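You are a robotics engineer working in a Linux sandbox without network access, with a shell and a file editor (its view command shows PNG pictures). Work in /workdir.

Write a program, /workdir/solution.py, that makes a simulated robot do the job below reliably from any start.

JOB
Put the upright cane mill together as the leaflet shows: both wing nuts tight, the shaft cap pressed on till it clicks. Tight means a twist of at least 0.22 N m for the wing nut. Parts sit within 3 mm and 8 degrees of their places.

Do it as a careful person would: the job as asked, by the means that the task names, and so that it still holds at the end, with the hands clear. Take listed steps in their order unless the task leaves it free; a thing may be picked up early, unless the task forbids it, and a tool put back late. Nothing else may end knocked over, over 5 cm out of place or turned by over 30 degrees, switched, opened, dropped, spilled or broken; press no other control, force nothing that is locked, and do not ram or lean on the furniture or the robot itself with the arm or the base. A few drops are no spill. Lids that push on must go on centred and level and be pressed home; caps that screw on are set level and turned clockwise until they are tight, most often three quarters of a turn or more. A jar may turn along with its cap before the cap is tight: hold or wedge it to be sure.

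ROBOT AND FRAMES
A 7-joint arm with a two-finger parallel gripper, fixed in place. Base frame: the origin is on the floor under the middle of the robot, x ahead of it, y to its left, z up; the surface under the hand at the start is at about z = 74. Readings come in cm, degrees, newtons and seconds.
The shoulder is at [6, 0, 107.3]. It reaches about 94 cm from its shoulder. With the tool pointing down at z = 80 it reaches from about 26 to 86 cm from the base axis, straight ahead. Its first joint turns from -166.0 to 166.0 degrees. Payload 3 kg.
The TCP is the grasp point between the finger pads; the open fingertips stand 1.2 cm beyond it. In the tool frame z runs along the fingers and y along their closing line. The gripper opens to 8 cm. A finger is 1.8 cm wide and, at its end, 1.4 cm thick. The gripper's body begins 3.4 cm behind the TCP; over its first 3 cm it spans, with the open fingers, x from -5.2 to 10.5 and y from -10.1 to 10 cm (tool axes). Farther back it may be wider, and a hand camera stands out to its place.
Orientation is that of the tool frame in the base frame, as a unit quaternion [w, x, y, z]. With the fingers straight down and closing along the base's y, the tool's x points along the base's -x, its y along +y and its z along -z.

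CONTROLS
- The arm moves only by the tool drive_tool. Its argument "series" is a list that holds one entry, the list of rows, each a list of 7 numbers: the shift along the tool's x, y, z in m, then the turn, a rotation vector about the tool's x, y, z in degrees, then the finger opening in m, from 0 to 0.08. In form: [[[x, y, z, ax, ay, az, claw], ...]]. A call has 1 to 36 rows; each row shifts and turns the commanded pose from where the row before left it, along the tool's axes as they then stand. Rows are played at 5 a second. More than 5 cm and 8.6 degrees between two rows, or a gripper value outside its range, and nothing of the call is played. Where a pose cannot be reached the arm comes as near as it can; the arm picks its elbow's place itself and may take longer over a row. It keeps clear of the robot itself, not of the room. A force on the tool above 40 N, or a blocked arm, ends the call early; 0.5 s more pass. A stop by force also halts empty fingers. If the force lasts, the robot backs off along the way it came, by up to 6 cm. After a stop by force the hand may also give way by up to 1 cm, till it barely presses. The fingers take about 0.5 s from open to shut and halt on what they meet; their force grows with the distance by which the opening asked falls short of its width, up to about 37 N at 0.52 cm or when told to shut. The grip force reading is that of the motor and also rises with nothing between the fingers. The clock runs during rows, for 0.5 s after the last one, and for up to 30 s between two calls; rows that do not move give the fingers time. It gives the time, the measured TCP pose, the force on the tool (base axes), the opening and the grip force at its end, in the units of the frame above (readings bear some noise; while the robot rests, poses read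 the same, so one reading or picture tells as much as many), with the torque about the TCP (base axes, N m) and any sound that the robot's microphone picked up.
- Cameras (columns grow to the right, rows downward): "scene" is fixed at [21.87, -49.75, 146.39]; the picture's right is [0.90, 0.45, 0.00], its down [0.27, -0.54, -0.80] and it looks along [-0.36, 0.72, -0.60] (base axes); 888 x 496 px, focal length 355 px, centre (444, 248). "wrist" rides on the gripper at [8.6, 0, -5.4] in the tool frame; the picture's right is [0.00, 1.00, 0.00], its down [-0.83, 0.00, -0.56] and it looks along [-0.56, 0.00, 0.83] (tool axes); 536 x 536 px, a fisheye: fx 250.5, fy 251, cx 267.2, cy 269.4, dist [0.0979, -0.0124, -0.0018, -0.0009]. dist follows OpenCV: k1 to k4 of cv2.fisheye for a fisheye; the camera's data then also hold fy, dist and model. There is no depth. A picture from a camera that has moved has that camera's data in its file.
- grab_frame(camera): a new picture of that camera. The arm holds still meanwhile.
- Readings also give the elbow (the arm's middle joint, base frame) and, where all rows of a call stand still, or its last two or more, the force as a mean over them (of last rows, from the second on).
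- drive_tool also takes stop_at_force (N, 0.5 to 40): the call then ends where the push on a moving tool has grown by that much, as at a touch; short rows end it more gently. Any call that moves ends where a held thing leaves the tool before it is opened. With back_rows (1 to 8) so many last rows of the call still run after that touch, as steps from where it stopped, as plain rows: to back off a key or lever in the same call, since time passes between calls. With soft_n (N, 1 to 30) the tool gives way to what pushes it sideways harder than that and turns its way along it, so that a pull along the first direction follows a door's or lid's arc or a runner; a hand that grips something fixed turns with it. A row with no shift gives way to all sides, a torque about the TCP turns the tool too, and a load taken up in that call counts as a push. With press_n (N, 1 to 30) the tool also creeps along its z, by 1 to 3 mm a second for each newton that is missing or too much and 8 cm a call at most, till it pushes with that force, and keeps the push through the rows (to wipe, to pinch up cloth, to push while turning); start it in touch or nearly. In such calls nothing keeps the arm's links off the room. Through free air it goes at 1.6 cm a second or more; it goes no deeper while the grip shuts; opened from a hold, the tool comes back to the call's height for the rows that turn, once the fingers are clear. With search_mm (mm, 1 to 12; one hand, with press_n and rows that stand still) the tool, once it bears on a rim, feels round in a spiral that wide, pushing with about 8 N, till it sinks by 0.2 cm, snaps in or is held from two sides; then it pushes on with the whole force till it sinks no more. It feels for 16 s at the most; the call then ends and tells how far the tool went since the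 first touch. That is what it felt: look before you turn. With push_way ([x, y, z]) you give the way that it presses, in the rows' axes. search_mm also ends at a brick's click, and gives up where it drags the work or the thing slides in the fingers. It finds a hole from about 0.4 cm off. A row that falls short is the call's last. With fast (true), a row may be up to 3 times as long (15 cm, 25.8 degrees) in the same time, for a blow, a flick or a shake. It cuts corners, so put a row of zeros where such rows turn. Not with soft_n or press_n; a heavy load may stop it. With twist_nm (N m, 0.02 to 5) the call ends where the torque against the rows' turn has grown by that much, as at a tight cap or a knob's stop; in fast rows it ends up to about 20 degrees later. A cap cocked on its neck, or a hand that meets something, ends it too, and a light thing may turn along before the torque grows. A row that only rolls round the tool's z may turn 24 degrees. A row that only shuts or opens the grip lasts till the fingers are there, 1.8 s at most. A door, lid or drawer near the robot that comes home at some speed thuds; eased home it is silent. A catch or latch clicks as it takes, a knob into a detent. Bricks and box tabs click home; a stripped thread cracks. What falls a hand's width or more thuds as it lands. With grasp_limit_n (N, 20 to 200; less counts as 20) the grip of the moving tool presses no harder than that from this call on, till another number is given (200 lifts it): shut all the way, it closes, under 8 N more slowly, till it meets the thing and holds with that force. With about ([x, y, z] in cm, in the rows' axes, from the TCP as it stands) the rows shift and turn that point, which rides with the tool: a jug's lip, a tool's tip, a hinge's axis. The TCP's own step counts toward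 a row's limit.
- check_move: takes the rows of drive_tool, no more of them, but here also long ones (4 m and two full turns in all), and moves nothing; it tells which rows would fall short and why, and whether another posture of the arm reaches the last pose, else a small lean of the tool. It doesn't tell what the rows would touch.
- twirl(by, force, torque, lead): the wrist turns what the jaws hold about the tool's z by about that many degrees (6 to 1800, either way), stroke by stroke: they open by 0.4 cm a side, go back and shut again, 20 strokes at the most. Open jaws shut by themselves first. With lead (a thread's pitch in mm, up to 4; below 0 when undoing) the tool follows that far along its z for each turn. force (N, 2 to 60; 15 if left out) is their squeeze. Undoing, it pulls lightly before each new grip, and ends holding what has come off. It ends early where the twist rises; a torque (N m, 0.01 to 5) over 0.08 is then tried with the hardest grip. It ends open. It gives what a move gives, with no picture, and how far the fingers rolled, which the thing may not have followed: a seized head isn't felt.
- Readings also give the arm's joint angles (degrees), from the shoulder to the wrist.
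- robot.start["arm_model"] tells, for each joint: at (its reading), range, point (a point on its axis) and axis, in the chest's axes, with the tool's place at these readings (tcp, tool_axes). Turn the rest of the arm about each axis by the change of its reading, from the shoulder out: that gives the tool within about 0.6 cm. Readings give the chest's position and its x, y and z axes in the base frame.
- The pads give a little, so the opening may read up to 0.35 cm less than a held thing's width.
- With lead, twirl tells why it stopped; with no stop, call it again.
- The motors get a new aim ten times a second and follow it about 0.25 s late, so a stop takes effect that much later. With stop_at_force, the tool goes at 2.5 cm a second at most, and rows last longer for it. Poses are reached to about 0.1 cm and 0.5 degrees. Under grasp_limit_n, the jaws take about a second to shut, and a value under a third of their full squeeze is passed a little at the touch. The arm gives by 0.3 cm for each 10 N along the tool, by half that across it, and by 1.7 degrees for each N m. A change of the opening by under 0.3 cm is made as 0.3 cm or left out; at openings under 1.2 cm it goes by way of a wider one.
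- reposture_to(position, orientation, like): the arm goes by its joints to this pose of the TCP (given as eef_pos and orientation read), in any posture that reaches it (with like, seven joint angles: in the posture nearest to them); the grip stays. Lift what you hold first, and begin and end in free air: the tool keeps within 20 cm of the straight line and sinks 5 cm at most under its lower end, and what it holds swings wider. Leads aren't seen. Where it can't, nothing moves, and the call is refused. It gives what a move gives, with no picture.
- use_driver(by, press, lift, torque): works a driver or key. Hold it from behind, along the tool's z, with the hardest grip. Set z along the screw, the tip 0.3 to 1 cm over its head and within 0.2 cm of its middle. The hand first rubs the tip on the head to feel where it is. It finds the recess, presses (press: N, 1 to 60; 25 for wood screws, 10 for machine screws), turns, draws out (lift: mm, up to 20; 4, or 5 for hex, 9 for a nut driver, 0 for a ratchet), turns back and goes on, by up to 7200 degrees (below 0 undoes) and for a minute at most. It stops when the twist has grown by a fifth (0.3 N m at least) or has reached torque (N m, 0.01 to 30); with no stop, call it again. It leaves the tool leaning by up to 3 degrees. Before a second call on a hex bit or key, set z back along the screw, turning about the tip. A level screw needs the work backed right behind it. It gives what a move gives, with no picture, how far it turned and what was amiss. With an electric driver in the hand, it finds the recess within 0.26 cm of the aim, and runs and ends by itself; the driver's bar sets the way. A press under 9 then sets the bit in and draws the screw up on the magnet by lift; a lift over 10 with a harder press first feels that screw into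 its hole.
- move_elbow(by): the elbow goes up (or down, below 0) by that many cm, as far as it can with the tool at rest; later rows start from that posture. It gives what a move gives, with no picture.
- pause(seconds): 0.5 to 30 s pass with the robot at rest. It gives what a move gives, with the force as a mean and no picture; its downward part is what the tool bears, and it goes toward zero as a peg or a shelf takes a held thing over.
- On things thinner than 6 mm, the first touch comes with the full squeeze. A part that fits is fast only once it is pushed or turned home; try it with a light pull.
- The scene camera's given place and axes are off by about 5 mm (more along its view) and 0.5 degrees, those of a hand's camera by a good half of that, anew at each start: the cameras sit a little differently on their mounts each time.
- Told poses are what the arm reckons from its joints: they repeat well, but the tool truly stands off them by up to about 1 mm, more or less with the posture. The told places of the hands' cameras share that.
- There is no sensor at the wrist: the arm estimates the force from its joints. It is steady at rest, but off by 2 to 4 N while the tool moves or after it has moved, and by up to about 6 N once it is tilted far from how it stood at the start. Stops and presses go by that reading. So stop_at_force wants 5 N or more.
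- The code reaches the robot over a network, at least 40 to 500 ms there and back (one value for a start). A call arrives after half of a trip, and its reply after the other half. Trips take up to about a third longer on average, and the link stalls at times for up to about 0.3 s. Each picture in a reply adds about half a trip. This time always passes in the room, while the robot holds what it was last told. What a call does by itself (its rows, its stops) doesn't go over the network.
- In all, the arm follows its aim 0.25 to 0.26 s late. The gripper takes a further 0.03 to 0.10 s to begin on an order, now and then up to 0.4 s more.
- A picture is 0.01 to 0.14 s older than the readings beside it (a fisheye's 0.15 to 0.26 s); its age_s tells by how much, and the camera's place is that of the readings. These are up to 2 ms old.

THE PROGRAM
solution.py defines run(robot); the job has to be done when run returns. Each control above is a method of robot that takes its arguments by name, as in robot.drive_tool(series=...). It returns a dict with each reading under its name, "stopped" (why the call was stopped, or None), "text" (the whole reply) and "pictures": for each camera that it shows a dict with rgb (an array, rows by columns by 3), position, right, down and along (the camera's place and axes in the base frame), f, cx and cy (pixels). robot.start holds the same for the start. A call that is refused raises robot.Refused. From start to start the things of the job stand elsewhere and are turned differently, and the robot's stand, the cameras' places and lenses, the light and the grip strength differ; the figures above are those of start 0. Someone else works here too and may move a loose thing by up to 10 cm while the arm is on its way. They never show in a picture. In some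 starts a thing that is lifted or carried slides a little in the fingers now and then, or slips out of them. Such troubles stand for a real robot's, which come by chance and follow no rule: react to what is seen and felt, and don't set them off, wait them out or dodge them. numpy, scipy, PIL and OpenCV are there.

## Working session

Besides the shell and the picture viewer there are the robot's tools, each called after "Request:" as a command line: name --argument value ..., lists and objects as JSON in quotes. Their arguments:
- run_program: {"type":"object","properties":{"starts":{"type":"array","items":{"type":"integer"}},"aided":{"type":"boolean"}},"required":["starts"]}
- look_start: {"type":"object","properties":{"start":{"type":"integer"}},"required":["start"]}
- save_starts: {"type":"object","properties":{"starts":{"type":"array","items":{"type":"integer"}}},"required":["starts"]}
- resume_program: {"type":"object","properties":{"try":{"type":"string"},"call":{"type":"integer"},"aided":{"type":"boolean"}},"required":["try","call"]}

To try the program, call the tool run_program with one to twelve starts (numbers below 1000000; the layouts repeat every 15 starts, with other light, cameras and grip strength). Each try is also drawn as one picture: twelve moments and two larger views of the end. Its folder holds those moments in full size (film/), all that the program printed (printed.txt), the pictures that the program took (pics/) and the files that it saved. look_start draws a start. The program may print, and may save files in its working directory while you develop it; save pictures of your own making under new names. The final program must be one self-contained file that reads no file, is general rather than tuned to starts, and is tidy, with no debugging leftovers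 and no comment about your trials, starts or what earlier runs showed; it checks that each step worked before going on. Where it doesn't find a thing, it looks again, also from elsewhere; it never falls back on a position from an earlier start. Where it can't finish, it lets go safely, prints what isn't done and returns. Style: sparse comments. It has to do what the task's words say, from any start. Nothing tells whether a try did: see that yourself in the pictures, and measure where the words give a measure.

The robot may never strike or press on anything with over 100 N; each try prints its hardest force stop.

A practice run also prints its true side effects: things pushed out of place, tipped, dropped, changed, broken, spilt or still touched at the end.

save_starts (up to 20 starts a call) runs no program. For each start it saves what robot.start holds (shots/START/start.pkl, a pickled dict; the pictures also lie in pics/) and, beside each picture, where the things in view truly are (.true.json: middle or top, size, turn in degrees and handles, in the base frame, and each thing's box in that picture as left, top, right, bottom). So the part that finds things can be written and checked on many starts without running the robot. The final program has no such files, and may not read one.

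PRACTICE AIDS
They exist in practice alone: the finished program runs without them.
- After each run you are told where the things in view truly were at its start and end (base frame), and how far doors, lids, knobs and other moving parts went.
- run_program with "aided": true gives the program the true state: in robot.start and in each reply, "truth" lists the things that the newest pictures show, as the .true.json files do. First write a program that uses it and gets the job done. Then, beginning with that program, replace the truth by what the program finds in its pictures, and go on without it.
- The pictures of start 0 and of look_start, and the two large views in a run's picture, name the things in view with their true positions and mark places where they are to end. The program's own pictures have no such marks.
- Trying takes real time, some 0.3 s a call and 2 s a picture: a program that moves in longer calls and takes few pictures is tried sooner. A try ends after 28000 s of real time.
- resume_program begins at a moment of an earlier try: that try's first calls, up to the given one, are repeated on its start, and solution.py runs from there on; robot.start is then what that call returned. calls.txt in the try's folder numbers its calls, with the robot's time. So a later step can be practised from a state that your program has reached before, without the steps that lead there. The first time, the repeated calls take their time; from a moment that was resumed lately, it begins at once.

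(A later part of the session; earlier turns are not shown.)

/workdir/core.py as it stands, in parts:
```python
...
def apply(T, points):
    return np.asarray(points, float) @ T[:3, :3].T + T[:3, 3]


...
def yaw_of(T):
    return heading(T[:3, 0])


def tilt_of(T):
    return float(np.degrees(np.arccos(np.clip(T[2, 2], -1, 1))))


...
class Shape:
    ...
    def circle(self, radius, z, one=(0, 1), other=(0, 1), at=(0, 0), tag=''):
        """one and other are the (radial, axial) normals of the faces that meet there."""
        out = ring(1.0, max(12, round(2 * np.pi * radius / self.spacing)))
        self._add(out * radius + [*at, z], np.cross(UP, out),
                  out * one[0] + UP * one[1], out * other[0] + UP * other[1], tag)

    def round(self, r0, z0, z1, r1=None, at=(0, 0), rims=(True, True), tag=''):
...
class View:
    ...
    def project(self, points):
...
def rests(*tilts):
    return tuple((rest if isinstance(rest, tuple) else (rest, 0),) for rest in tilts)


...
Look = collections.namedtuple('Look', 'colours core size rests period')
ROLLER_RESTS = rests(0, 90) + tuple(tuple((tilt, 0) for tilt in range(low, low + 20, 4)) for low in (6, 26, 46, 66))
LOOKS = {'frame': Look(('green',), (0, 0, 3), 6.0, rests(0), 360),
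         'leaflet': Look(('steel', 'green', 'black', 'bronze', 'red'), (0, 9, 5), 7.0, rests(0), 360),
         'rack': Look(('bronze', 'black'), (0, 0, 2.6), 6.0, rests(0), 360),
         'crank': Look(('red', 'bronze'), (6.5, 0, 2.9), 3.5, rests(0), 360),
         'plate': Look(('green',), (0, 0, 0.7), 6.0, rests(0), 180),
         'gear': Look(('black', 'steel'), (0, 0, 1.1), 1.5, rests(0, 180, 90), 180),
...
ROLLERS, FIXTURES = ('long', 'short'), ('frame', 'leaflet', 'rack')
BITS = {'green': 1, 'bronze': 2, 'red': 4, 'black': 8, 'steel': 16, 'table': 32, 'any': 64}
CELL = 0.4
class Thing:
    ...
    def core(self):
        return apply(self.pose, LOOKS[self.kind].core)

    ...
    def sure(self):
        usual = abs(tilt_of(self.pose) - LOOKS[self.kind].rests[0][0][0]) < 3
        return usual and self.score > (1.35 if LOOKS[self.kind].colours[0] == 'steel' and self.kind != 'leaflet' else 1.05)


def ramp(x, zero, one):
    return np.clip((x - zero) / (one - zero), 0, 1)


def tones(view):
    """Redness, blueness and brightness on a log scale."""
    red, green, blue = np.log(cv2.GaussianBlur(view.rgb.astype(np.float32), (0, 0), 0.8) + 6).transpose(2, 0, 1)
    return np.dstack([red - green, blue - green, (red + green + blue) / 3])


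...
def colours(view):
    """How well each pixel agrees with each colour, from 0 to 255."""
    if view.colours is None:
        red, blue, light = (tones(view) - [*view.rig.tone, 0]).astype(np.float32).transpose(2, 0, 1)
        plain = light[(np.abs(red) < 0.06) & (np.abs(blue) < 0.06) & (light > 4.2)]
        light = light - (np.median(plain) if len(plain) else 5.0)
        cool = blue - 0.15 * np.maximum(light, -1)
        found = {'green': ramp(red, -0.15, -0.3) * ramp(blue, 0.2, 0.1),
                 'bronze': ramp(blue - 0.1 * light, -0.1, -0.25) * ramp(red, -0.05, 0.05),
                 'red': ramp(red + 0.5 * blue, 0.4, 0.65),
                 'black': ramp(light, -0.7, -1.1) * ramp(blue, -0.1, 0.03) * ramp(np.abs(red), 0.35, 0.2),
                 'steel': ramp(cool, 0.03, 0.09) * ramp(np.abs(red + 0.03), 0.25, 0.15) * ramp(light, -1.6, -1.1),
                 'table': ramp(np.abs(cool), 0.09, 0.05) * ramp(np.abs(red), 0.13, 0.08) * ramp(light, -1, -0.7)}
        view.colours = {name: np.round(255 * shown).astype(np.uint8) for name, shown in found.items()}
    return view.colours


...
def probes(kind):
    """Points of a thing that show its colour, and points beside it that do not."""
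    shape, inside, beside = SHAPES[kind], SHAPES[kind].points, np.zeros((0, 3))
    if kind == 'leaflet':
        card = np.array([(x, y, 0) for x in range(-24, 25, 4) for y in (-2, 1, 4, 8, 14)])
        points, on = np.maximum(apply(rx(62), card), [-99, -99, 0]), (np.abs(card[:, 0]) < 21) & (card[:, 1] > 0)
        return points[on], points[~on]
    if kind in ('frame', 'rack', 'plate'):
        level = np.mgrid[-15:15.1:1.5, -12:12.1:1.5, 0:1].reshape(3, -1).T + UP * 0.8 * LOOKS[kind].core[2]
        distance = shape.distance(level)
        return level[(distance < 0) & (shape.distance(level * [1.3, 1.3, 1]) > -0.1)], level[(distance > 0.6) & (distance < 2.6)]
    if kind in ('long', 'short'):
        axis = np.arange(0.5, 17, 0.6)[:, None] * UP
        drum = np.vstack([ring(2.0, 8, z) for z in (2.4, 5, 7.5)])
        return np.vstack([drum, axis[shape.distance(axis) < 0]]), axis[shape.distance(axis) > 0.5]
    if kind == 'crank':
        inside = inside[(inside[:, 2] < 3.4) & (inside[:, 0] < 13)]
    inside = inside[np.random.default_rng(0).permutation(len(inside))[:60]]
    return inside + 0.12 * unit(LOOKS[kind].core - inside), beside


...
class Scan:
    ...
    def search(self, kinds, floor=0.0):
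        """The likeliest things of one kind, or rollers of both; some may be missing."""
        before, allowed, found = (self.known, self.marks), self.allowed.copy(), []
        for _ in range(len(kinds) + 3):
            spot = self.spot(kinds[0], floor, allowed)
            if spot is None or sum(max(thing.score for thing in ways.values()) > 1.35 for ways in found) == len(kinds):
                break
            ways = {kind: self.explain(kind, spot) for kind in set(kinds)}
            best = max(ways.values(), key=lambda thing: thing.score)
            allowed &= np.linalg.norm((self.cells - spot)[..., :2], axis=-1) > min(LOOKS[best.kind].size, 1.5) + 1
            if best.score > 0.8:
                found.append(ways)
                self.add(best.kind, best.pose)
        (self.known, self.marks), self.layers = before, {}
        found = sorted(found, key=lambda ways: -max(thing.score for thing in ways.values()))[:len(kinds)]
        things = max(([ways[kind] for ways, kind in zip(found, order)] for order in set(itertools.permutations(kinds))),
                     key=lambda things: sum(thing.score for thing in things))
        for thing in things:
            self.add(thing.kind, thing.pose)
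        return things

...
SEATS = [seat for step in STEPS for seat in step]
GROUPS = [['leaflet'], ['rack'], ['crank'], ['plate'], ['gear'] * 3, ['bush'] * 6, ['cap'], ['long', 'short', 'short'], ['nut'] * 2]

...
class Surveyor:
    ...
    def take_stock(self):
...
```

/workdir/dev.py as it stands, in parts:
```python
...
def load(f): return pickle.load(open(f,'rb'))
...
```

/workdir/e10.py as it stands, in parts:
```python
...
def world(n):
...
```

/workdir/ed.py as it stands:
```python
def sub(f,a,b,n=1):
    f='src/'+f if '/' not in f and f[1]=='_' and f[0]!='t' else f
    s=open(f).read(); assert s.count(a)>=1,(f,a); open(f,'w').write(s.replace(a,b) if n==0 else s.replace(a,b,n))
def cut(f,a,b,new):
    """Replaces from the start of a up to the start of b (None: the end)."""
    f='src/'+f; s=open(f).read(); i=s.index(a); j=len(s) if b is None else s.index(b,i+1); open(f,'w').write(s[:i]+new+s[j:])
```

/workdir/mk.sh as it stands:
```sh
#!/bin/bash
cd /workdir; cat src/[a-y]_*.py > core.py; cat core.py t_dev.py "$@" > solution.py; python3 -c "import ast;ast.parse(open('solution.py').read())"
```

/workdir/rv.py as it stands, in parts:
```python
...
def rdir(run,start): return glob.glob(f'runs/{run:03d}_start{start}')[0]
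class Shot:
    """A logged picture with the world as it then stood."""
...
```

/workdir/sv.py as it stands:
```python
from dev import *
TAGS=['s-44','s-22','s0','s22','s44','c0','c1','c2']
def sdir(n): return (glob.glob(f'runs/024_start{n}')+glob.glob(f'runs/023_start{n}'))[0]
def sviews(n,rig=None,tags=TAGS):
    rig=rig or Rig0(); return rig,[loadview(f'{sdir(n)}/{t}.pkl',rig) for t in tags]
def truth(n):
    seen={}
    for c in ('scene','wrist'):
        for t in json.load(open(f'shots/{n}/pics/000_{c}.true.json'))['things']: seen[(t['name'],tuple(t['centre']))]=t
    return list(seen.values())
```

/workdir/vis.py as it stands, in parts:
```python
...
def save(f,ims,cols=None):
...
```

View /workdir/v/a.png

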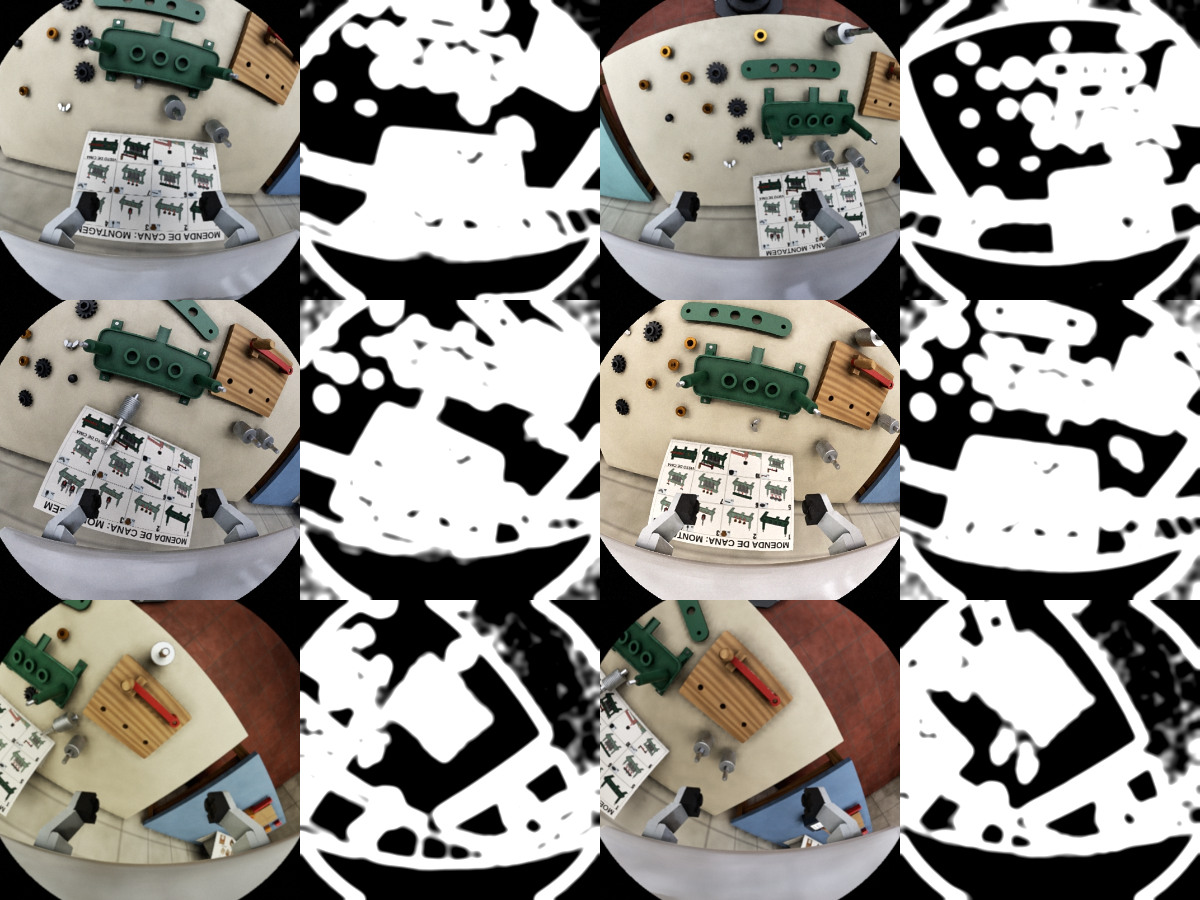

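```bash
cd /workdir; python3 - <<'EOF'
from ed import *
sub('d_find',"""'leaflet': Look(('steel', 'green', 'black', 'bronze', 'red'), (0, 9, 5), 7.0, rests(0), 360),
         'rack': Look(('bronze', 'black'),""","""'leaflet': Look(('print', 'steel', 'green', 'black', 'bronze', 'red'), (0, 4, 5), 10.0, rests(0), 360),
         'rack': Look(('bronze', 'black', 'print'),""")
sub('d_find',"'frame': Look(('green',),","'frame': Look(('green', 'print'),")
sub('d_find',"'table': 32, 'any': 64}","'table': 32, 'print': 64, 'any': 128}")
sub('d_find',"== 'steel' and self.kind != 'leaflet' else","== 'steel' else")
sub('d_find',"""        cool = blue - 0.15 * np.maximum(light, -1)
""","""        cool = blue - 0.15 * np.maximum(light, -1)
        glare = ramp(view.rgb.min(2), 232, 246) * ramp(light, 0.06, 0.12)
        detail = ramp(np.abs(light - cv2.GaussianBlur(light, (0, 0), 2)), 0.015, 0.05)
""")
sub('d_find',"""'steel': ramp(cool, 0.03, 0.09) * ramp(np.abs(red + 0.03), 0.25, 0.15) * ramp(light, -1.6, -1.1),
""","""'steel': np.maximum(glare, ramp(cool, 0.03, 0.09) * ramp(np.abs(red + 0.03), 0.25, 0.15) * ramp(light, -1.6, -1.1)),
                 'print': cv2.morphologyEx(detail, cv2.MORPH_CLOSE, np.ones((17, 17))),
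""")
sub('d_find',"for y in (-2, 1, 4, 8, 14)])","for y in (-4, -2, 2, 5, 9, 14)])")
sub('d_find',"> min(LOOKS[best.kind].size, 1.5) + 1","> LOOKS[best.kind].size + 1")
sub('h_world',"GROUPS = [['leaflet'], ['rack'], ","GROUPS = [['rack'], ['leaflet'], ")
EOF
./mk.sh
cat > e27.py <<'EOF'
# first-pass regression over all logged surveys
from replay import *
import sys
cv2.setNumThreads(1)
class P(Replay):
    def make_sure(s,kinds,views,inspected): raise StopIteration
ds=sorted(d[:-10] for d in glob.glob('runs/*/world.pkl') if not d.startswith(('runs/025','runs/028')))
if len(sys.argv)>2: ds=[rdir(*map(int,a.split(':'))) for a in sys.argv[1:]]
else: ds=ds[int(sys.argv[1])::2]
for d in ds:
    j=P(d); ref=load('runs/026_start8/world.pkl')['things'] if d.endswith('031_start68') else j.W['things']
    try: j.take_stock()
    except StopIteration: pass
    out=[]
    for k,T,sc,_ in ref:
        c=apply(T,LOOKS[k].core); t=min((t for t in j.world.things if t.kind==k),key=lambda t:np.linalg.norm(t.core-c),default=None)
        e=np.linalg.norm(t.core-c) if t else 99
        if k in('leaflet','nut') or e>0.6 or not t.sure: out.append('%s %.1f/%.2f'%(k,e,t.score if t else 0)+('!!' if e>1.5 else ''))
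    print(d[5:],' '.join(out),flush=True)
EOF
cat both.sh; (python3 e27.py 0 > v/o0.txt 2>&1 & python3 e27.py 1 > v/o1.txt 2>&1; wait); cat v/o0.txt v/o1.txt | sort
```

```text
#!/bin/bash
export OMP_NUM_THREADS=1 OPENBLAS_NUM_THREADS=1
(python3 $1 0 1 2 3 4 5 6 > /tmp/a.txt 2>&1 & python3 $1 7 8 9 10 11 12 13 14 > /tmp/b.txt 2>&1; wait); cat /tmp/a.txt /tmp/b.txt
                                                                             ~^^^^^^^
                                                                             ~^^^^^^^
    j=P(d); ref=load('runs/026_start8/world.pkl')['things'] if d.endswith('031_start68') else j.W['things']
    j=P(d); ref=load('runs/026_start8/world.pkl')['things'] if d.endswith('031_start68') else j.W['things']
    s.kin=Kinematics(load(f'shots/{n%15}/start.pkl')); s.kin.__dict__.update(W['kin']); s.world=World(s.kin); s.held=None
    s.kin=Kinematics(load(f'shots/{n%15}/start.pkl')); s.kin.__dict__.update(W['kin']); s.world=World(s.kin); s.held=None
  File "/workdir/e27.py", line 11, in <module>
  File "/workdir/e27.py", line 11, in <module>
  File "/workdir/replay.py", line 7, in __init__
  File "/workdir/replay.py", line 7, in __init__
KeyError: 'kin'
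KeyError: 'kin'
Traceback (most recent call last):
Traceback (most recent call last):Traceback (most recent call last):
  File "<stdin>", line 2, in <module>
  File "/workdir/ed.py", line 3, in sub
    s=open(f).read(); assert s.count(a)>=1,(f,a); open(f,'w').write(s.replace(a,b) if n==0 else s.replace(a,b,n))
      ~~~~^^^
FileNotFoundError: [Errno 2] No such file or directory: 'src/d_find'
```

```bash
cd /workdir; cat ed.py; sed -i "s#W\['kin'\]#W.get('kin',{})#" replay.py rv.py; python3 - <<'EOF'
from ed import *
F='d_find.py'
sub(F,"""'leaflet': Look(('steel', 'green', 'black', 'bronze', 'red'), (0, 9, 5), 7.0, rests(0), 360),
         'rack': Look(('bronze', 'black'),""","""'leaflet': Look(('print', 'steel', 'green', 'black', 'bronze', 'red'), (0, 4, 5), 10.0, rests(0), 360),
         'rack': Look(('bronze', 'black', 'print'),""")
sub(F,"'frame': Look(('green',),","'frame': Look(('green', 'print'),")
sub(F,"'table': 32, 'any': 64}","'table': 32, 'print': 64, 'any': 128}")
sub(F,"== 'steel' and self.kind != 'leaflet' else","== 'steel' else")
sub(F,"""        cool = blue - 0.15 * np.maximum(light, -1)
""","""        cool = blue - 0.15 * np.maximum(light, -1)
        glare = ramp(view.rgb.min(2).astype(np.float32), 232, 246) * ramp(light, 0.06, 0.12)
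        detail = ramp(np.abs(light - cv2.GaussianBlur(light, (0, 0), 2)), 0.015, 0.05)
""")
sub(F,"""'steel': ramp(cool, 0.03, 0.09) * ramp(np.abs(red + 0.03), 0.25, 0.15) * ramp(light, -1.6, -1.1),
""","""'steel': np.maximum(glare, ramp(cool, 0.03, 0.09) * ramp(np.abs(red + 0.03), 0.25, 0.15) * ramp(light, -1.6, -1.1)),
                 'print': cv2.morphologyEx(detail, cv2.MORPH_CLOSE, np.ones((17, 17))),
""")
sub(F,"for y in (-2, 1, 4, 8, 14)])","for y in (-4, -2, 2, 5, 9, 14)])")
sub(F,"> min(LOOKS[best.kind].size, 1.5) + 1","> LOOKS[best.kind].size + 1")
sub('h_world.py',"GROUPS = [['leaflet'], ['rack'], ","GROUPS = [['rack'], ['leaflet'], ")
EOF
./mk.sh; sed -i "s/c=apply(T,LOOKS\[k\].core)/c=apply(T,LOOKS[k].core)/" e27.py
cat > two.sh <<'EOF'
#!/bin/bash
export OMP_NUM_THREADS=1 OPENBLAS_NUM_THREADS=1
(python3 $1 0 > /tmp/a.txt 2>&1 & python3 $1 1 > /tmp/b.txt 2>&1; wait); cat /tmp/a.txt /tmp/b.txt | sort
EOF
chmod +x two.sh; ./two.sh e27.py
```

```text
def sub(f,a,b,n=1):
    f='src/'+f if '/' not in f and f[1]=='_' and f[0]!='t' else f
    s=open(f).read(); assert s.count(a)>=1,(f,a); open(f,'w').write(s.replace(a,b) if n==0 else s.replace(a,b,n))
def cut(f,a,b,new):
    """Replaces from the start of a up to the start of b (None: the end)."""
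    f='src/'+f; s=open(f).read(); i=s.index(a); j=len(s) if b is None else s.index(b,i+1); open(f,'w').write(s[:i]+new+s[j:])
026_start10 leaflet 0.0/1.28 short 0.3/1.35 nut 0.3/1.16 nut 0.2/1.30
026_start14 frame 0.4/1.03 leaflet 0.5/1.26 long 15.3/1.29!! short 16.0/1.18!! nut 0.3/1.24 nut 0.5/1.14
026_start2 frame 0.0/0.94 leaflet 0.0/1.18 nut 0.0/1.67 nut 0.0/1.59 long 32.8/1.40!! short 7.9/1.63!!
026_start7 leaflet 0.0/1.44 nut 0.0/1.56 nut 0.0/1.37 short 0.2/1.41
026_start8 frame 0.0/1.00 leaflet 0.0/1.15 nut 0.1/1.62 nut 0.1/1.12
027_start15 leaflet 0.0/1.36 nut 0.1/1.33 nut 48.6/1.33!!
027_start20 leaflet 0.0/1.21 nut 0.1/1.53 nut 0.1/1.36
027_start24 frame 0.4/0.90 leaflet 0.5/1.22 cap 0.3/1.01 short 0.4/1.31 short 0.3/1.33 nut 0.4/1.38
027_start26 nut 0.0/1.40 nut 16.6/1.40!!
029_start31 leaflet 0.0/1.30 long 0.4/1.31 nut 0.1/1.47 nut 0.1/1.28
029_start32 frame 0.1/0.97 leaflet 0.1/1.12 nut 0.1/1.47 nut 0.1/1.42 long 0.1/1.29
029_start33 leaflet 0.0/1.29 nut 0.1/1.46 nut 0.1/1.36 long 0.0/1.34
029_start35 leaflet 0.0/1.24 nut 0.0/1.49 nut 0.0/1.42
029_start38 nut 0.1/1.40 nut 0.0/1.17
029_start43 leaflet 0.0/1.17 nut 0.1/1.64 nut 0.1/1.37 long 1.3/1.03
030_start45 leaflet 0.0/1.31 nut 0.0/1.55 nut 0.1/1.25
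030_start47 frame 0.2/0.87 leaflet 0.0/1.11 short 0.3/1.34 long 0.3/1.07 cap 0.2/1.00 nut 0.3/1.32 nut 0.3/1.41
030_start49 leaflet 0.0/1.32 nut 0.1/1.33 nut 0.1/1.35
030_start52 leaflet 0.0/1.42 nut 0.1/1.58 nut 0.1/1.35 short 0.2/1.42
030_start53 frame 0.1/0.98 leaflet 0.1/1.24 nut 0.1/1.10 nut 0.1/1.46
030_start55 leaflet 0.0/1.29 short 0.3/1.32 nut 0.2/1.39 nut 0.1/1.25
030_start58 leaflet 0.0/1.21 nut 0.1/1.59 nut 0.1/1.36 long 0.1/1.31
030_start59 frame 0.1/1.02 leaflet 0.0/1.29 long 0.2/1.41 nut 0.1/1.26 nut 0.2/1.18
031_start60 frame 0.1/1.00 leaflet 0.0/1.31 short 0.2/1.15 nut 0.1/1.48 nut 0.1/1.26
031_start62 leaflet 0.0/1.16 nut 0.1/1.53 nut 0.1/1.41 long 0.1/1.38
031_start64 frame 0.1/1.00 leaflet 0.0/1.20 cap 0.2/1.02 nut 0.2/1.31 nut 0.1/1.31
031_start67 leaflet 0.0/1.41 nut 0.0/1.52 nut 0.0/1.40 short 0.1/1.43
031_start68 leaflet 0.3/1.25 nut 0.3/1.46 nut 0.8/1.03
031_start70 leaflet 0.0/1.34 short 0.0/1.33 short 0.1/1.41 nut 0.0/1.41 nut 0.1/0.95
031_start73 nut 0.1/1.50 nut 0.1/1.49 long 3.4/1.05!!
031_start74 leaflet 0.0/1.34 long 1.3/0.94 nut 44.0/1.17!!
```

```bash
cd /workdir; cat > e28.py <<'EOF'
from replay import *
import sys
cv2.setNumThreads(1)
class P(Replay):
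    def make_sure(s,kinds,views,inspected): raise StopIteration
for a in sys.argv[1:]:
    r,n=map(int,a.split(':')); j=P(rdir(r,n))
    try: j.take_stock()
    except StopIteration: pass
    print(a,[(t.kind,t.core[:2].round(1).tolist(),round(yaw_of(t.pose)),round(tilt_of(t.pose)),round(t.score,2)) for t in j.world.things if t.kind in('leaflet','nut','long','short')])
    print('   true',[(t['name'][:5],t['centre'][:2],t['yaw']) for t in truth(n%15) if any(k in t['name'] for k in('leaflet','nut','roller '[:6]))])
EOF
export OMP_NUM_THREADS=1; (python3 e28.py 27:15 27:26 29:38 26:14 > /tmp/a.txt & python3 e28.py 31:73 31:74 26:2 > /tmp/b.txt; wait); cat /tmp/a.txt /tmp/b.txt; grep -n -v travel runs/031_start74/log.txt | cut -c1-150 | sed -n '17,150p' | grep -v 'close \[\|aim \|in hand\|confirm\|lowered\|plan cost'
```

```text
27:15 [('leaflet', [60.2, 70.2], -42, 0, np.float32(1.36)), ('short', [8.0, 56.7], 48, 0, np.float64(1.48)), ('short', [31.2, 82.4], 66, 0, np.float64(1.44)), ('long', [6.6, 84.9], -171, 0, np.float64(1.39)), ('nut', [58.9, 17.9], -138, 117, np.float64(1.33))]
   true [('short', [8.0, 56.7], -68.0), ('long ', [6.5, 85.0], -46.0), ('short', [31.1, 82.5], -112.0), ('wing ', [46.5, 64.8], -139.0), ('wing ', [58.9, 18.0], -138.0)]
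27:26 [('leaflet', [60.2, 63.7], -46, 0, np.float32(1.34)), ('short', [3.0, 55.9], 9, 0, np.float64(1.57)), ('long', [11.9, 46.3], 103, 0, np.float64(1.53)), ('short', [34.8, 68.1], 31, 0, np.float64(1.48)), ('nut', [69.5, 27.1], -106, 117, np.float64(1.4))]
   true [('short', [2.9, 56.0], -49.0), ('long ', [11.7, 46.4], 102.0), ('short', [34.6, 68.3], 151.0), ('wing ', [69.4, 27.3], -106.0), ('wing ', [85.0, 32.9], 164.0)]
29:38 [('leaflet', [88.6, 17.6], -85, 0, np.float32(1.26)), ('short', [72.7, 19.7], -74, 0, np.float64(1.67)), ('short', [76.4, 33.9], 53, 0, np.float64(1.57)), ('long', [39.6, 18.9], 129, 0, np.float64(1.47)), ('nut', [79.0, -11.6], -86, 117, np.float64(1.4)), ('nut', [68.7, 9.9], 2, 117, np.float64(1.17))]
   true [('short', [76.3, 34.1], -68.0), ('long ', [39.6, 19.0], -111.0), ('short', [72.6, 19.9], -12.0), ('wing ', [68.7, 10.0], 7.0), ('wing ', [79.2, -11.4], -87.0)]
26:14 [('leaflet', [62.2, 63.3], -41, 0, np.float32(1.26)), ('short', [27.7, 81.8], -111, 0, np.float64(1.49)), ('long', [28.1, 41.4], 67, 0, np.float64(1.29)), ('short', [28.7, 57.2], 8, 13, np.float64(1.18)), ('nut', [70.2, 19.8], 67, 117, np.float64(1.24)), ('nut', [49.4, 58.6], -171, 117, np.float64(1.14))]
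   true [('short', [28.1, 41.5], -17.0), ('long ', [29.1, 56.7], 169.0), ('short', [27.6, 81.9], 123.0), ('wing ', [49.2, 58.8], -178.0), ('wing ', [70.3, 19.9], 67.0)]
31:73 [('leaflet', [86.0, 23.0], -100, 0, np.float32(1.22)), ('short', [69.8, 51.0], -168, 0, np.float64(1.76)), ('short', [69.2, 60.1], 11, 0, np.float64(1.75)), ('long', [73.7, 16.1], 44, 0, np.float64(1.05)), ('nut', [40.7, -24.5], 82, 117, np.float64(1.5)), ('nut', [61.9, -3.7], -88, 117, np.float64(1.49))]
   true [('short', [69.2, 60.3], -112.0), ('long ', [78.1, 15.2], -112.0), ('short', [69.8, 51.2], 69.0), ('wing ', [62.0, -3.5], -88.0), ('wing ', [40.8, -24.5], 82.0)]
31:74 [('leaflet', [62.3, 63.4], -41, 0, np.float32(1.34)), ('short', [28.1, 41.4], 102, 0, np.float64(1.39)), ('short', [27.7, 81.8], -117, 0, np.float64(1.37)), ('long', [29.8, 57.6], -56, 23, np.float64(0.94)), ('nut', [40.7, 52.3], 3, 117, np.float64(1.17))]
   true [('short', [28.1, 41.5], -17.0), ('long ', [29.1, 56.7], 169.0), ('short', [27.6, 81.9], 123.0), ('wing ', [49.2, 58.8], -178.0), ('wing ', [70.3, 19.9], 67.0)]
26:2 [('leaflet', [73.8, -54.6], -140, 0, np.float32(1.18)), ('short', [86.2, -26.8], 3, 0, np.float64(1.63)), ('long', [79.1, -29.3], 16, 90, np.float64(1.4)), ('short', [63.6, -0.4], -68, 6, np.float64(1.14)), ('nut', [53.7, -59.1], -137, 117, np.float64(1.67)), ('nut', [50.7, -70.2], -137, 117, np.float64(1.59))]
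   true [('short', [86.2, -26.9], 59.0), ('long ', [80.0, -32.8], 16.0), ('short', [63.8, -0.5], -127.0), ('wing ', [53.6, -59.1], -137.0), ('wing ', [50.5, -70.1], -138.0)]
47: 161 short [28.13 41.43 79.07] -138 0 0.98
48: 161 long [28.62 57.27 79.3 ] 108 13 0.85
49: 161 nut [70.29 19.88 74.7 ] 68 117 0.99
50: 161 mount bush from [58.1 39.7 75.3]
52: 181   seen bush moved [0.04 0.08 0.  ] turn [0. 0. 0.] share 0.60 colour 0.99
55: 188   grip 2.88 for 2.96 off [ 0.04  0.01 -0.07]
61: 202 mount bush from [37.4 22.1 75.3]
63: 212   seen bush moved [0.04 0.07 0.  ] turn [0. 0. 0.] share 0.54 colour 0.99
66: 217   grip 2.83 for 2.96 off [0.05 0.   0.06]
73: 232 mount bush from [60.9 13.3 75.3]
75: 242   seen bush moved [0.05 0.11 0.  ] turn [0. 0. 0.] share 0.59 colour 0.99
78: 247   grip 2.9 for 2.96 off [-0.04 -0.02 -0.06]
79: 253    ! stopped in row 20: the held thing left the tool; the commanded pose is now the measured one ['heard: thud'] [44.64 43.02 94.48] [ 0.2  0.
80: 253 TROUBLE stopped on the way: stopped in row 20: the held thing left the tool; the commanded pose is now the measured one | stopped in row 20: t
81: 253   lost view 42
82: 253 looking for the bush near [44.6 43.  94.5]
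85: 261   16.0 (array([44.5, 46.4, 78.9]), 0, '1.18 0.30')
88: 270   close (array([44.6, 46.9, 79. ]), 70, '1.22 0.34')
89: 270 mount bush from [57.7  6.7 75.3]
91: 280   seen bush moved [0.08 0.09 0.  ] turn [0. 0. 0.] share 0.58 colour 1.00
94: 286   grip 2.86 for 2.96 off [-0.04  0.02 -0.07]
100: 299 drag bush from [44.5 46.7 79.3]
102: 311   seen bush moved [ 0.15 -0.1  -0.06] turn [1.34 1.48 0.46] share 0.57 colour 0.82
103: 319   pressed [0.11 0.07 0.14] F [-1.9  1.4  9.5] way [7.07 7.07 0.  ] tilt 0
104: 325   dragged [ 7.22  7.15 -4.62] F [-0.3  2.1 -0.1] None
105: 327 looking for the bush near [48.2 50.1 79.3]
108: 336   16.0 (array([45.2, 46.8, 79. ]), 70, '1.19 0.36')
111: 344   close (array([44.7, 46.7, 78.9]), 0, '1.22 0.27')
112: 344 TROUBLE the bush did not come along | None
113: 347 drag bush from [45.  46.9 78.9]
115: 363   seen bush moved [0.05 0.04 0.  ] turn [0. 0. 0.] share 0.23 colour 0.78
116: 368 TROUBLE the hand met something on its way down | stopped in row 1: the force on the tool changed by as much as was asked; the commanded pose 
117: 370 drag bush from [45.  46.9 78.9]
119: 385   seen bush moved [ 0.57 -0.61  0.  ] turn [0. 0. 0.] share 0.23 colour 0.44
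120: 385 looking for the bush near [45.  46.9 78.9]
123: 394   16.0 (array([44.9, 46.7, 78.9]), 0, '1.18 0.32')
126: 405   close (array([44.9, 46.7, 78.9]), 0, '1.25 0.26')
128: 412   seen bush moved [ 0.68 -0.47  0.  ] turn [0. 0. 0.] share 0.24 colour 0.39
129: 417 TROUBLE the hand met something on its way down | stopped in row 1: the force on the tool changed by as much as was asked; the commanded pose 
130: 419 drag bush from [44.9 46.7 78.9]
132: 434   seen bush moved [ 0.07 -0.22  0.  ] turn [0. 0. 0.] share 0.22 colour 0.82
133: 438 TROUBLE the hand met something on its way down | stopped in row 1: the force on the tool changed by as much as was asked; the commanded pose 
134: 440 drag bush from [44.9 46.5 78.9]
136: 461   seen bush moved [0.07 0.28 0.  ] turn [0. 0. 0.] share 0.31 colour 0.72
137: 461 looking for the gear near [59.8 25.4 75.1]
140: 471   16.0 (array([59.8, 25.5, 75.1]), 0, '1.44 0.61')
143: 480   close (array([59.8, 25.5, 75.1]), 0, '1.51 0.60')
145: 486   seen bush moved [0.   0.01 0.  ] turn [0. 0. 0.] share 0.33 colour 0.74
146: 490 TROUBLE the hand met something on its way down | stopped in row 1: the force on the tool changed by as much as was asked; the commanded pose 
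147: 492 mount long from [28.6 57.3 79.3]
149: 500   seen long moved [ 0.01  0.03 -0.01] turn [ 0.12 -0.2   0.27] share 0.63 colour 0.49
152: 509   grip 1.09 for 1.10 off [ 0.01  0.03 -0.  ]
158: 527 mount short from [28.1 41.4 79.1]
160: 533   seen short moved [-0.05  0.03  0.  ] turn [-0.    0.    1.74] share 0.64 colour 0.59
163: 539   grip 1.57 for 1.55 off [-0.05 -0.    0.02]
168: 554   stuck view 77
169: 572   felt: the tool went since the first touch: [-0.05, 0.11, -0.13]
172: 577 mount short from [27.6 81.8 79. ]
174: 581   seen short moved [0.01 0.   0.  ] turn [ 0.   -0.    2.06] share 0.60 colour 0.58
177: 587   grip 1.57 for 1.55 off [-0.02  0.06  0.08]
183: 611 fetch gear from [61.2 46.7 75.1]
185: 628   seen gear moved [0.03 0.02 0.  ] turn [0.   0.   0.02] share 0.58 colour 0.92
188: 634   grip 2.58 for 2.60 off [-0.12  0.04  0.  ]
191: 644 mount gear from [61.6  5.7 75.1]
193: 661   seen gear moved [-0.03  0.03  0.  ] turn [ 0.   -0.   -0.17] share 0.45 colour 0.89
196: 667   grip 2.56 for 2.60 off [0.02 0.04 0.01]
197: 674    ! stopped in row 24: the held thing left the tool; the commanded pose is now the measured one ['heard: thud'] [ 55.26  38.77 103.28] [ 1. 
198: 674 TROUBLE stopped on the way: stopped in row 24: the held thing left the tool; the commanded pose is now the measured one | stopped in row 24: 
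199: 674   lost view 87
200: 674 looking for the gear near [ 55.3  38.8 103.3]
203: 682   16.0 (array([57.1, 40.6, 75.1]), 180, '1.39 0.62')
206: 692   close (array([56.7, 41.1, 75.1]), 180, '1.14 0.30')
207: 692 mount gear from [59.8 25.5 75.1]
209: 701   seen gear moved [ 0.02 -0.02  0.  ] turn [0.   0.   0.07] share 0.54 colour 0.89
212: 710   grip 2.56 for 2.60 off [ 0.03 -0.09  0.05]
218: 725 mount gear from [85.6 28.5 75.1]
220: 733   seen gear moved [-0.03  0.04  0.  ] turn [0.   0.   0.18] share 0.50 colour 0.92
223: 738   grip 2.56 for 2.60 off [-0.01 -0.01 -0.03]
```

```bash
cd /workdir; sed -n 30,49p runs/031_start74/log.txt | cut -c1-60 | tr '\n' ';'; echo; grep -n -v travel runs/031_start74/log.txt | cut -c1-150 | sed -n '151,260p' | grep -v 'close \[\|aim \|in hand\|confirm\|lowered\|plan cost\|seen' ; cat > e25.py <<'EOF'
from rv import *
d=rdir(31,74)
ims=[]
for n in (4,12,45,46):
    s=Shot(d,n); v=s.view
    c=colours(v)
    a=v.rgb.copy(); b=np.dstack([c['steel']]*3)
    for p in ((49.2,58.8,74.7),(70.3,19.9,74.7)):
        x,y=v.project(np.array([p]))[0]
        for im in (a,b): cv2.circle(im,(int(x),int(y)),22,(255,0,0),1)
    ims+=[a,b] if n<40 else [a]
print(s.tone)
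save('v/a.png',[cv2.resize(i,(480,480)) for i in ims],3)
EOF
rm -f v/a.png; python3 e25.py
```

```text
 161     travel [  51.   20.    2.  120.   -1.   40. -126.] ; 161 frame [41.02 46.61 76.99] -45 0 1.12; 161 leaflet [65.57 67.16 79.  ] -41 0 1.26; 161 rack [14.86 62.88 76.6 ] -45 0 1.54; 161 crank [ 9.58 59.72 79.5 ] -45 0 1.57; 161 plate [ 9.82 48.34 74.7 ] 134 0 1.25; 161 gear [59.85 25.45 75.1 ] 62 0 1.44; 161 gear [61.24 46.67 75.1 ] 33 0 1.31; 161 gear [85.56 28.51 75.1 ] 7 0 1.27; 161 bush [37.38 22.11 75.34] 162 0 1.73; 161 bush [58.14 39.69 75.34] 111 0 1.67; 161 bush [60.93 13.25 75.34] 89 0 1.64; 161 bush [48.26 13.12 75.34] 118 0 1.60; 161 bush [76.81 25.3  75.34] 90 0 1.59; 161 bush [57.73  6.7  75.34] 155 0 1.50; 161 cap [65.68 39.32 74.97] 155 0 1.08; 161 short [27.65 81.81 79.03] -116 0 1.18; 161 short [28.13 41.43 79.07] -138 0 0.98; 161 long [28.62 57.27 79.3 ] 108 13 0.85; 161 nut [70.29 19.88 74.7 ] 68 117 0.99;
229: 756 fetch gear from [56.6 40.9 75.1]
234: 796   grip 5.59 for 5.55 off [-0.   -0.04  0.04]
237: 810 looking for the gear near [56.  24.9 76.9]
240: 820   16.0 (array([56.6, 24.4, 76.8]), 90, '1.09 0.50')
243: 828   close (array([56.3, 24.7, 76.8]), 90, '0.98 0.32')
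244: 828   16.0 None
245: 828   32.0 (array([35.5, 10.8, 75.1]), 0, '0.87 0.06')
248: 840   close (array([35.5, 10.8, 75.1]), 0, '0.87 0.06')
249: 840   32.0 None
257: 869   200.0 None
258: 869 TROUBLE a gear is nowhere in sight | None
259: 876 looking for the gear near [41.  46.6 74. ]
262: 887   16.0 None
263: 887   32.0 None
271: 913   200.0 (array([56.6, 24.3, 76.8]), 90, '1.14 0.54')
274: 926   close (array([56.6, 24.4, 76.8]), 90, '1.27 0.55')
275: 926 fetch gear from [56.6 24.4 76.7]
280: 950   grip 5.67 for 5.70 off [ 0.01 -0.04  0.03]
283: 969 looking for the gear near [56.1 25.  75.5]
286: 978   16.0 (array([56.2, 25. , 75.1]), 0, '1.29 0.58')
289: 987   close (array([56.2, 25. , 75.1]), 0, '1.45 0.59')
290: 987 mount gear from [56.2 25.  75.1]
295: 999   grip 2.58 for 2.60 off [-0.01 -0.13 -0.05]
301:1017 drag plate from [ 9.8 48.3 74.7]
304:1062   pressed [-0.05  0.04  0.  ] F [-1.6 -3.5 19.2] way [-1.15 -2.77  0.  ] tilt 0
305:1064   dragged [-1.14 -2.34  0.  ] F [ 0.5  8.7 17.7] None
306:1066 looking for the plate near [ 9.2 47.1 74.7]
309:1076   16.0 (array([ 8.7, 45.9, 74.7]), 0, '1.44 0.69')
312:1085   close (array([ 8.7, 45.9, 74.7]), 0, '1.65 0.71')
313:1085 mount plate from [ 8.7 45.9 74.7]
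318:1098   grip 4.6 for 4.64 off [0.06 0.   0.03]
323:1116 mount bush from [48.3 13.1 75.3]
328:1134   grip 2.83 for 2.96 off [ 0.02 -0.03  0.03]
335:1156 mount bush from [76.8 25.3 75.3]
340:1173   grip 2.9 for 2.96 off [-0.05  0.   -0.06]
341:1174    ! stopped in row 3: the held thing left the tool; the commanded pose is now the measured one [] [76.79 25.3  79.15] [ 1.4  0.5 -0.7] 0.0
342:1174 TROUBLE the bush slipped out | stopped in row 3: the held thing left the tool; the commanded pose is now the measured one
343:1174   lost view 152
344:1174 looking for the bush near [76.8 25.3 79.2]
347:1183   16.0 (array([78.6, 25.6, 75.4]), 70, '1.44 0.61')
350:1192   close (array([78.5, 25.6, 75.4]), 70, '1.55 0.64')
351:1192 fetch bush from [78.5 25.6 75.4]
356:1220   grip 2.83 for 2.96 off [ 0.01 -0.   -0.02]
359:1237 looking for the bush near [70.4  4.2 75.6]
362:1248   16.0 (array([70. ,  3.8, 75.3]), 0, '1.48 0.66')
365:1256   close (array([70. ,  3.8, 75.3]), 0, '1.63 0.67')
366:1256 mount bush from [70.   3.8 75.3]
371:1269   grip 2.86 for 2.96 off [-0.05 -0.01 -0.04]
377:1287 Traceback (most recent call last):
378:  File "solution.py", line 2407, in run
379:    body(job)
380:    ~~~~^^^^^
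381:  File "solution.py", line 2400, in body
382:    job.assemble()
383:    ~~~~~~~~~~~~^^
384:  File "solution.py", line 2349, in assemble
385:    self.work_on(seat)
386:    ~~~~~~~~~~~~^^^^^^
387:  File "solution.py", line 2337, in work_on
388:    raise Trouble(f'no {seat.kind} can be reached')
389:<run_path>.Trouble: no bush can be reached
390:
[ 0.018 -0.154]
```

View /workdir/v/a.png

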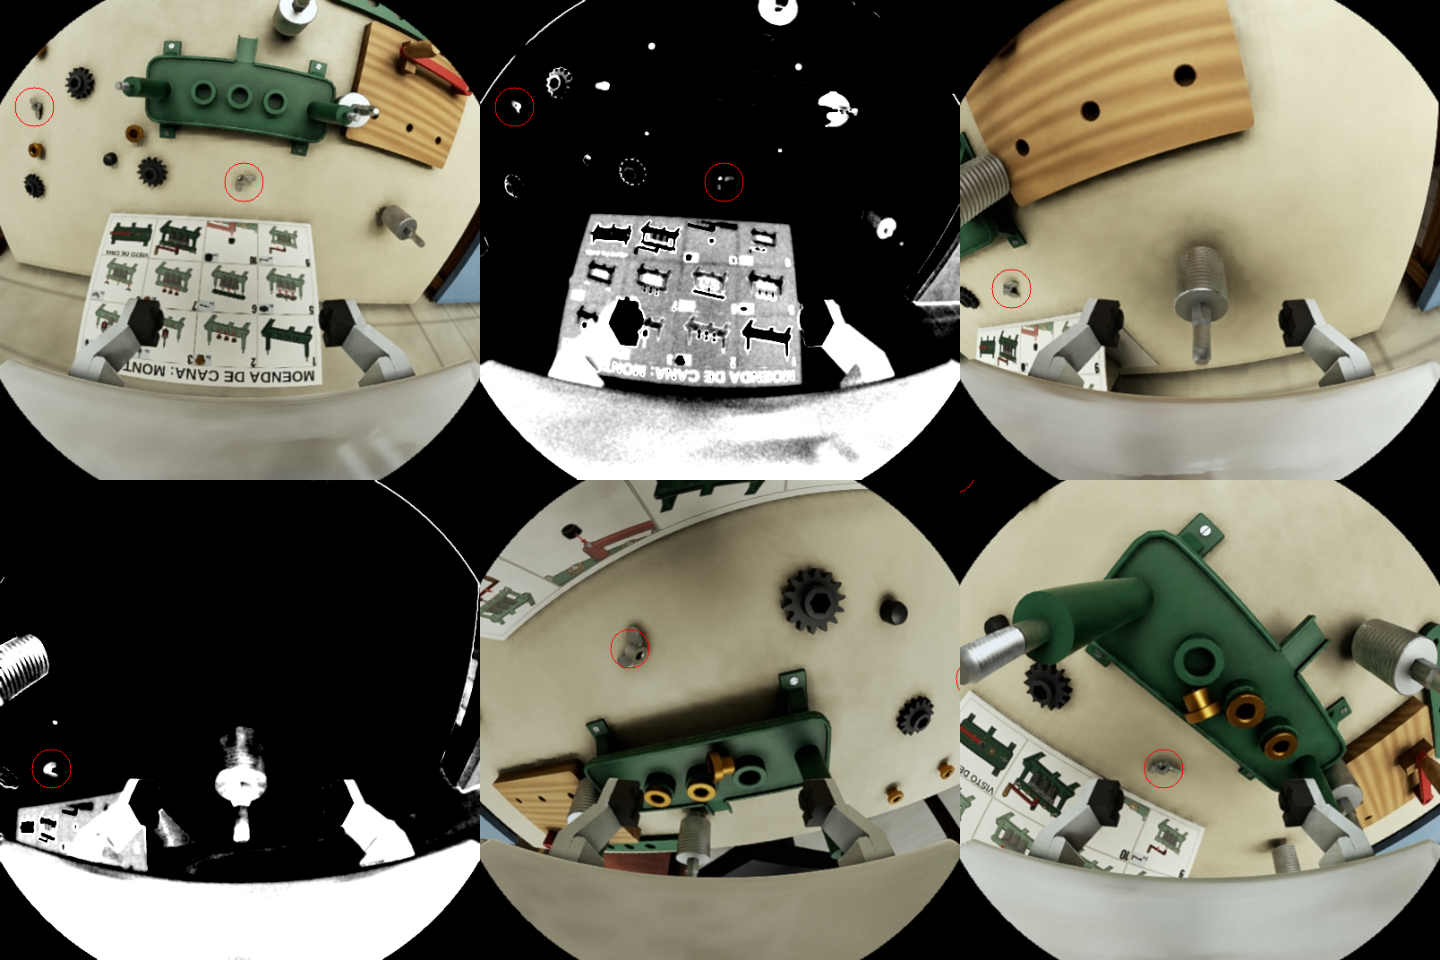

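```bash
cd /workdir; for d in runs/029_* runs/03[01]_*; do awk -v d=${d#runs/} '/ (mount|fetch) /{what=$2" "$3} /  grip /{g=$1} /^ *[0-9]+ +! .*left the tool/{match($0,/\] \[[^]]*\]/); print d, what, "t+" $1-g, substr($0,RSTART+2,RLENGTH-2); f=1} /  close \(array/{if(f){print "      ->",$0; f=0}} /in hand/{ gsub(/[][]/," "); if ($8*$8>25||$4*$4>0.2||$6*$6>0.3) print d, what, "slid", $4,$6,$8}' $d/log.txt; done | cut -c1-130; grep -h TROUBLE runs/031_start6[24]/log.txt runs/031_start70/log.txt | cut -c1-100
```

```text
029_start31 mount long t+4 [-9.64 70.48 92.86]
029_start31 mount nut t+11 [ 62.73  41.16 114.43]
029_start38 mount gear t+38 [ 67.35  10.83 101.41]
029_start38 mount bush slid -0.05 0.13 -7.55
029_start43 mount bush slid 0.02 0.14 -8.92
029_start43 mount nut slid -0.95 0.63 21.97
030_start47 fetch gear t+9 [ 45.47 -53.06  78.52]
      ->  320   close (array([ 45.5, -53.4,  75.1]), 0, '1.32 0.47')
030_start47 fetch nut slid -0.43 0.03 9.27
030_start49 fetch nut t+36 [33.8  38.3  75.34]
      ->  213   close (array([38.2, 40.5, 74.7]), 117, '1.06 0.24')
030_start52 mount short slid 0.05 0.44 -20.74
030_start52 mount short t+4 [56.96  8.84 99.51]
      ->  639   close (array([56.4,  8.3, 80. ]), 90, '0.89 0.12')
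030_start55 mount short slid 0.28 0.35 -26.13
030_start59 mount short t+3 [28.03 41.53 94.36]
      ->  311   close (array([28. , 41.6, 79.1]), 0, '1.59 0.50')
031_start60 mount bush slid -0.01 0.16 -6.43
031_start62 mount bush slid 0.03 0.27 -9.92
031_start67 mount short slid 0.07 0.08 -16.38
031_start67 mount bush slid 0.11 0.3 -12.02
031_start67 mount crank slid -0.12 0.55 1.38
031_start67 mount cap slid 0.11 -0.13 -13.1
031_start70 mount short slid 0.08 0.58 -0.54
031_start70 mount short t+4 [70.98 -6.15 97.01]
      ->  385   close (array([70.9, -5.6, 76.4]), 90, '1.31 0.46')
031_start70 mount bush t+4 [51.82  3.97 89.13]
      ->  761   close (array([54.4,  4.2, 75.4]), 70, '1.53 0.62')
031_start70 mount nut slid -0.43 0.17 17.09
031_start73 mount gear t+3 [ 69.61 -12.01  86.44]
      ->  540   close (array([ 69.6, -11.9,  75.1]), 0, '1.65 0.63')
031_start74 mount bush t+6 [44.64 43.02 94.48]
      ->  270   close (array([44.6, 46.9, 79. ]), 70, '1.22 0.34')
031_start74 mount gear t+7 [ 55.26  38.77 103.28]
      ->  692   close (array([56.7, 41.1, 75.1]), 180, '1.14 0.30')
031_start74 mount bush slid 0.11 0.27 -11.5
031_start74 mount bush t+1 [76.79 25.3  79.15]
      -> 1192   close (array([78.5, 25.6, 75.4]), 70, '1.55 0.64')
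 448 TROUBLE the arm fell short of its goal | None
 198 TROUBLE there is no way to get at the nut | None
 685 TROUBLE the nut slipped out | stopped in row 4: the force on the tool changed by as much as was
 369 TROUBLE stopped on the way: stopped in row 7: the held thing left the tool; the commanded pose 
 743 TROUBLE stopped on the way: stopped in row 4: the held thing left the tool; the commanded pose 
 904 TROUBLE a nut is nowhere in sight | None
```

```bash
cd /workdir; cat > e25.py <<'EOF'
from rv import *
ims=[]
def steel2(v):
    c={k:x/np.float32(255) for k,x in colours(v).items()}
    red, blue, light = (tones(v) - [*v.rig.tone, 0]).astype(np.float32).transpose(2, 0, 1)
    plain = light[(np.abs(red) < 0.06) & (np.abs(blue) < 0.06) & (light > 4.2)]; light=light-np.median(plain)
    ground=cv2.medianBlur(np.uint8(np.clip(170+80*light,0,255)),31)/np.float32(80)-170/80
    odd=ramp(np.abs(light-ground),0.05,0.11)
    detail = ramp(np.abs(light - cv2.GaussianBlur(light, (0, 0), 2)), 0.015, 0.04)
    det=cv2.erode(cv2.morphologyEx(detail, cv2.MORPH_CLOSE, np.ones((7, 7))),np.ones((3,3)))
    other=cv2.dilate(np.max([c[k] for k in('green','bronze','red','black')],0),np.ones((7,7)))
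    return np.maximum(c['steel'],det*(1-other)),c['steel']
for r,st,n,cen in ((31,74,4,(270,200)),(31,74,45,(200,200)),(31,68,2,(380,170)),(27,15,4,(270,200)),(31,70,2,(270,250)),(27,26,2,(270,250))):
    s=Shot(rdir(r,st),n); v=s.view
    a,b=steel2(v)
    for im in (v.rgb,np.dstack([(255*b).astype(np.uint8)]*3),np.dstack([(255*a).astype(np.uint8)]*3)):
        x,y=cen; ims.append(cv2.resize(im[max(y-150,0):y+150,x-150:x+150],(260,260)))
save('v/a.png',ims,6)
EOF
rm -f v/a.png; python3 e25.py
```

```text
(no output)
```

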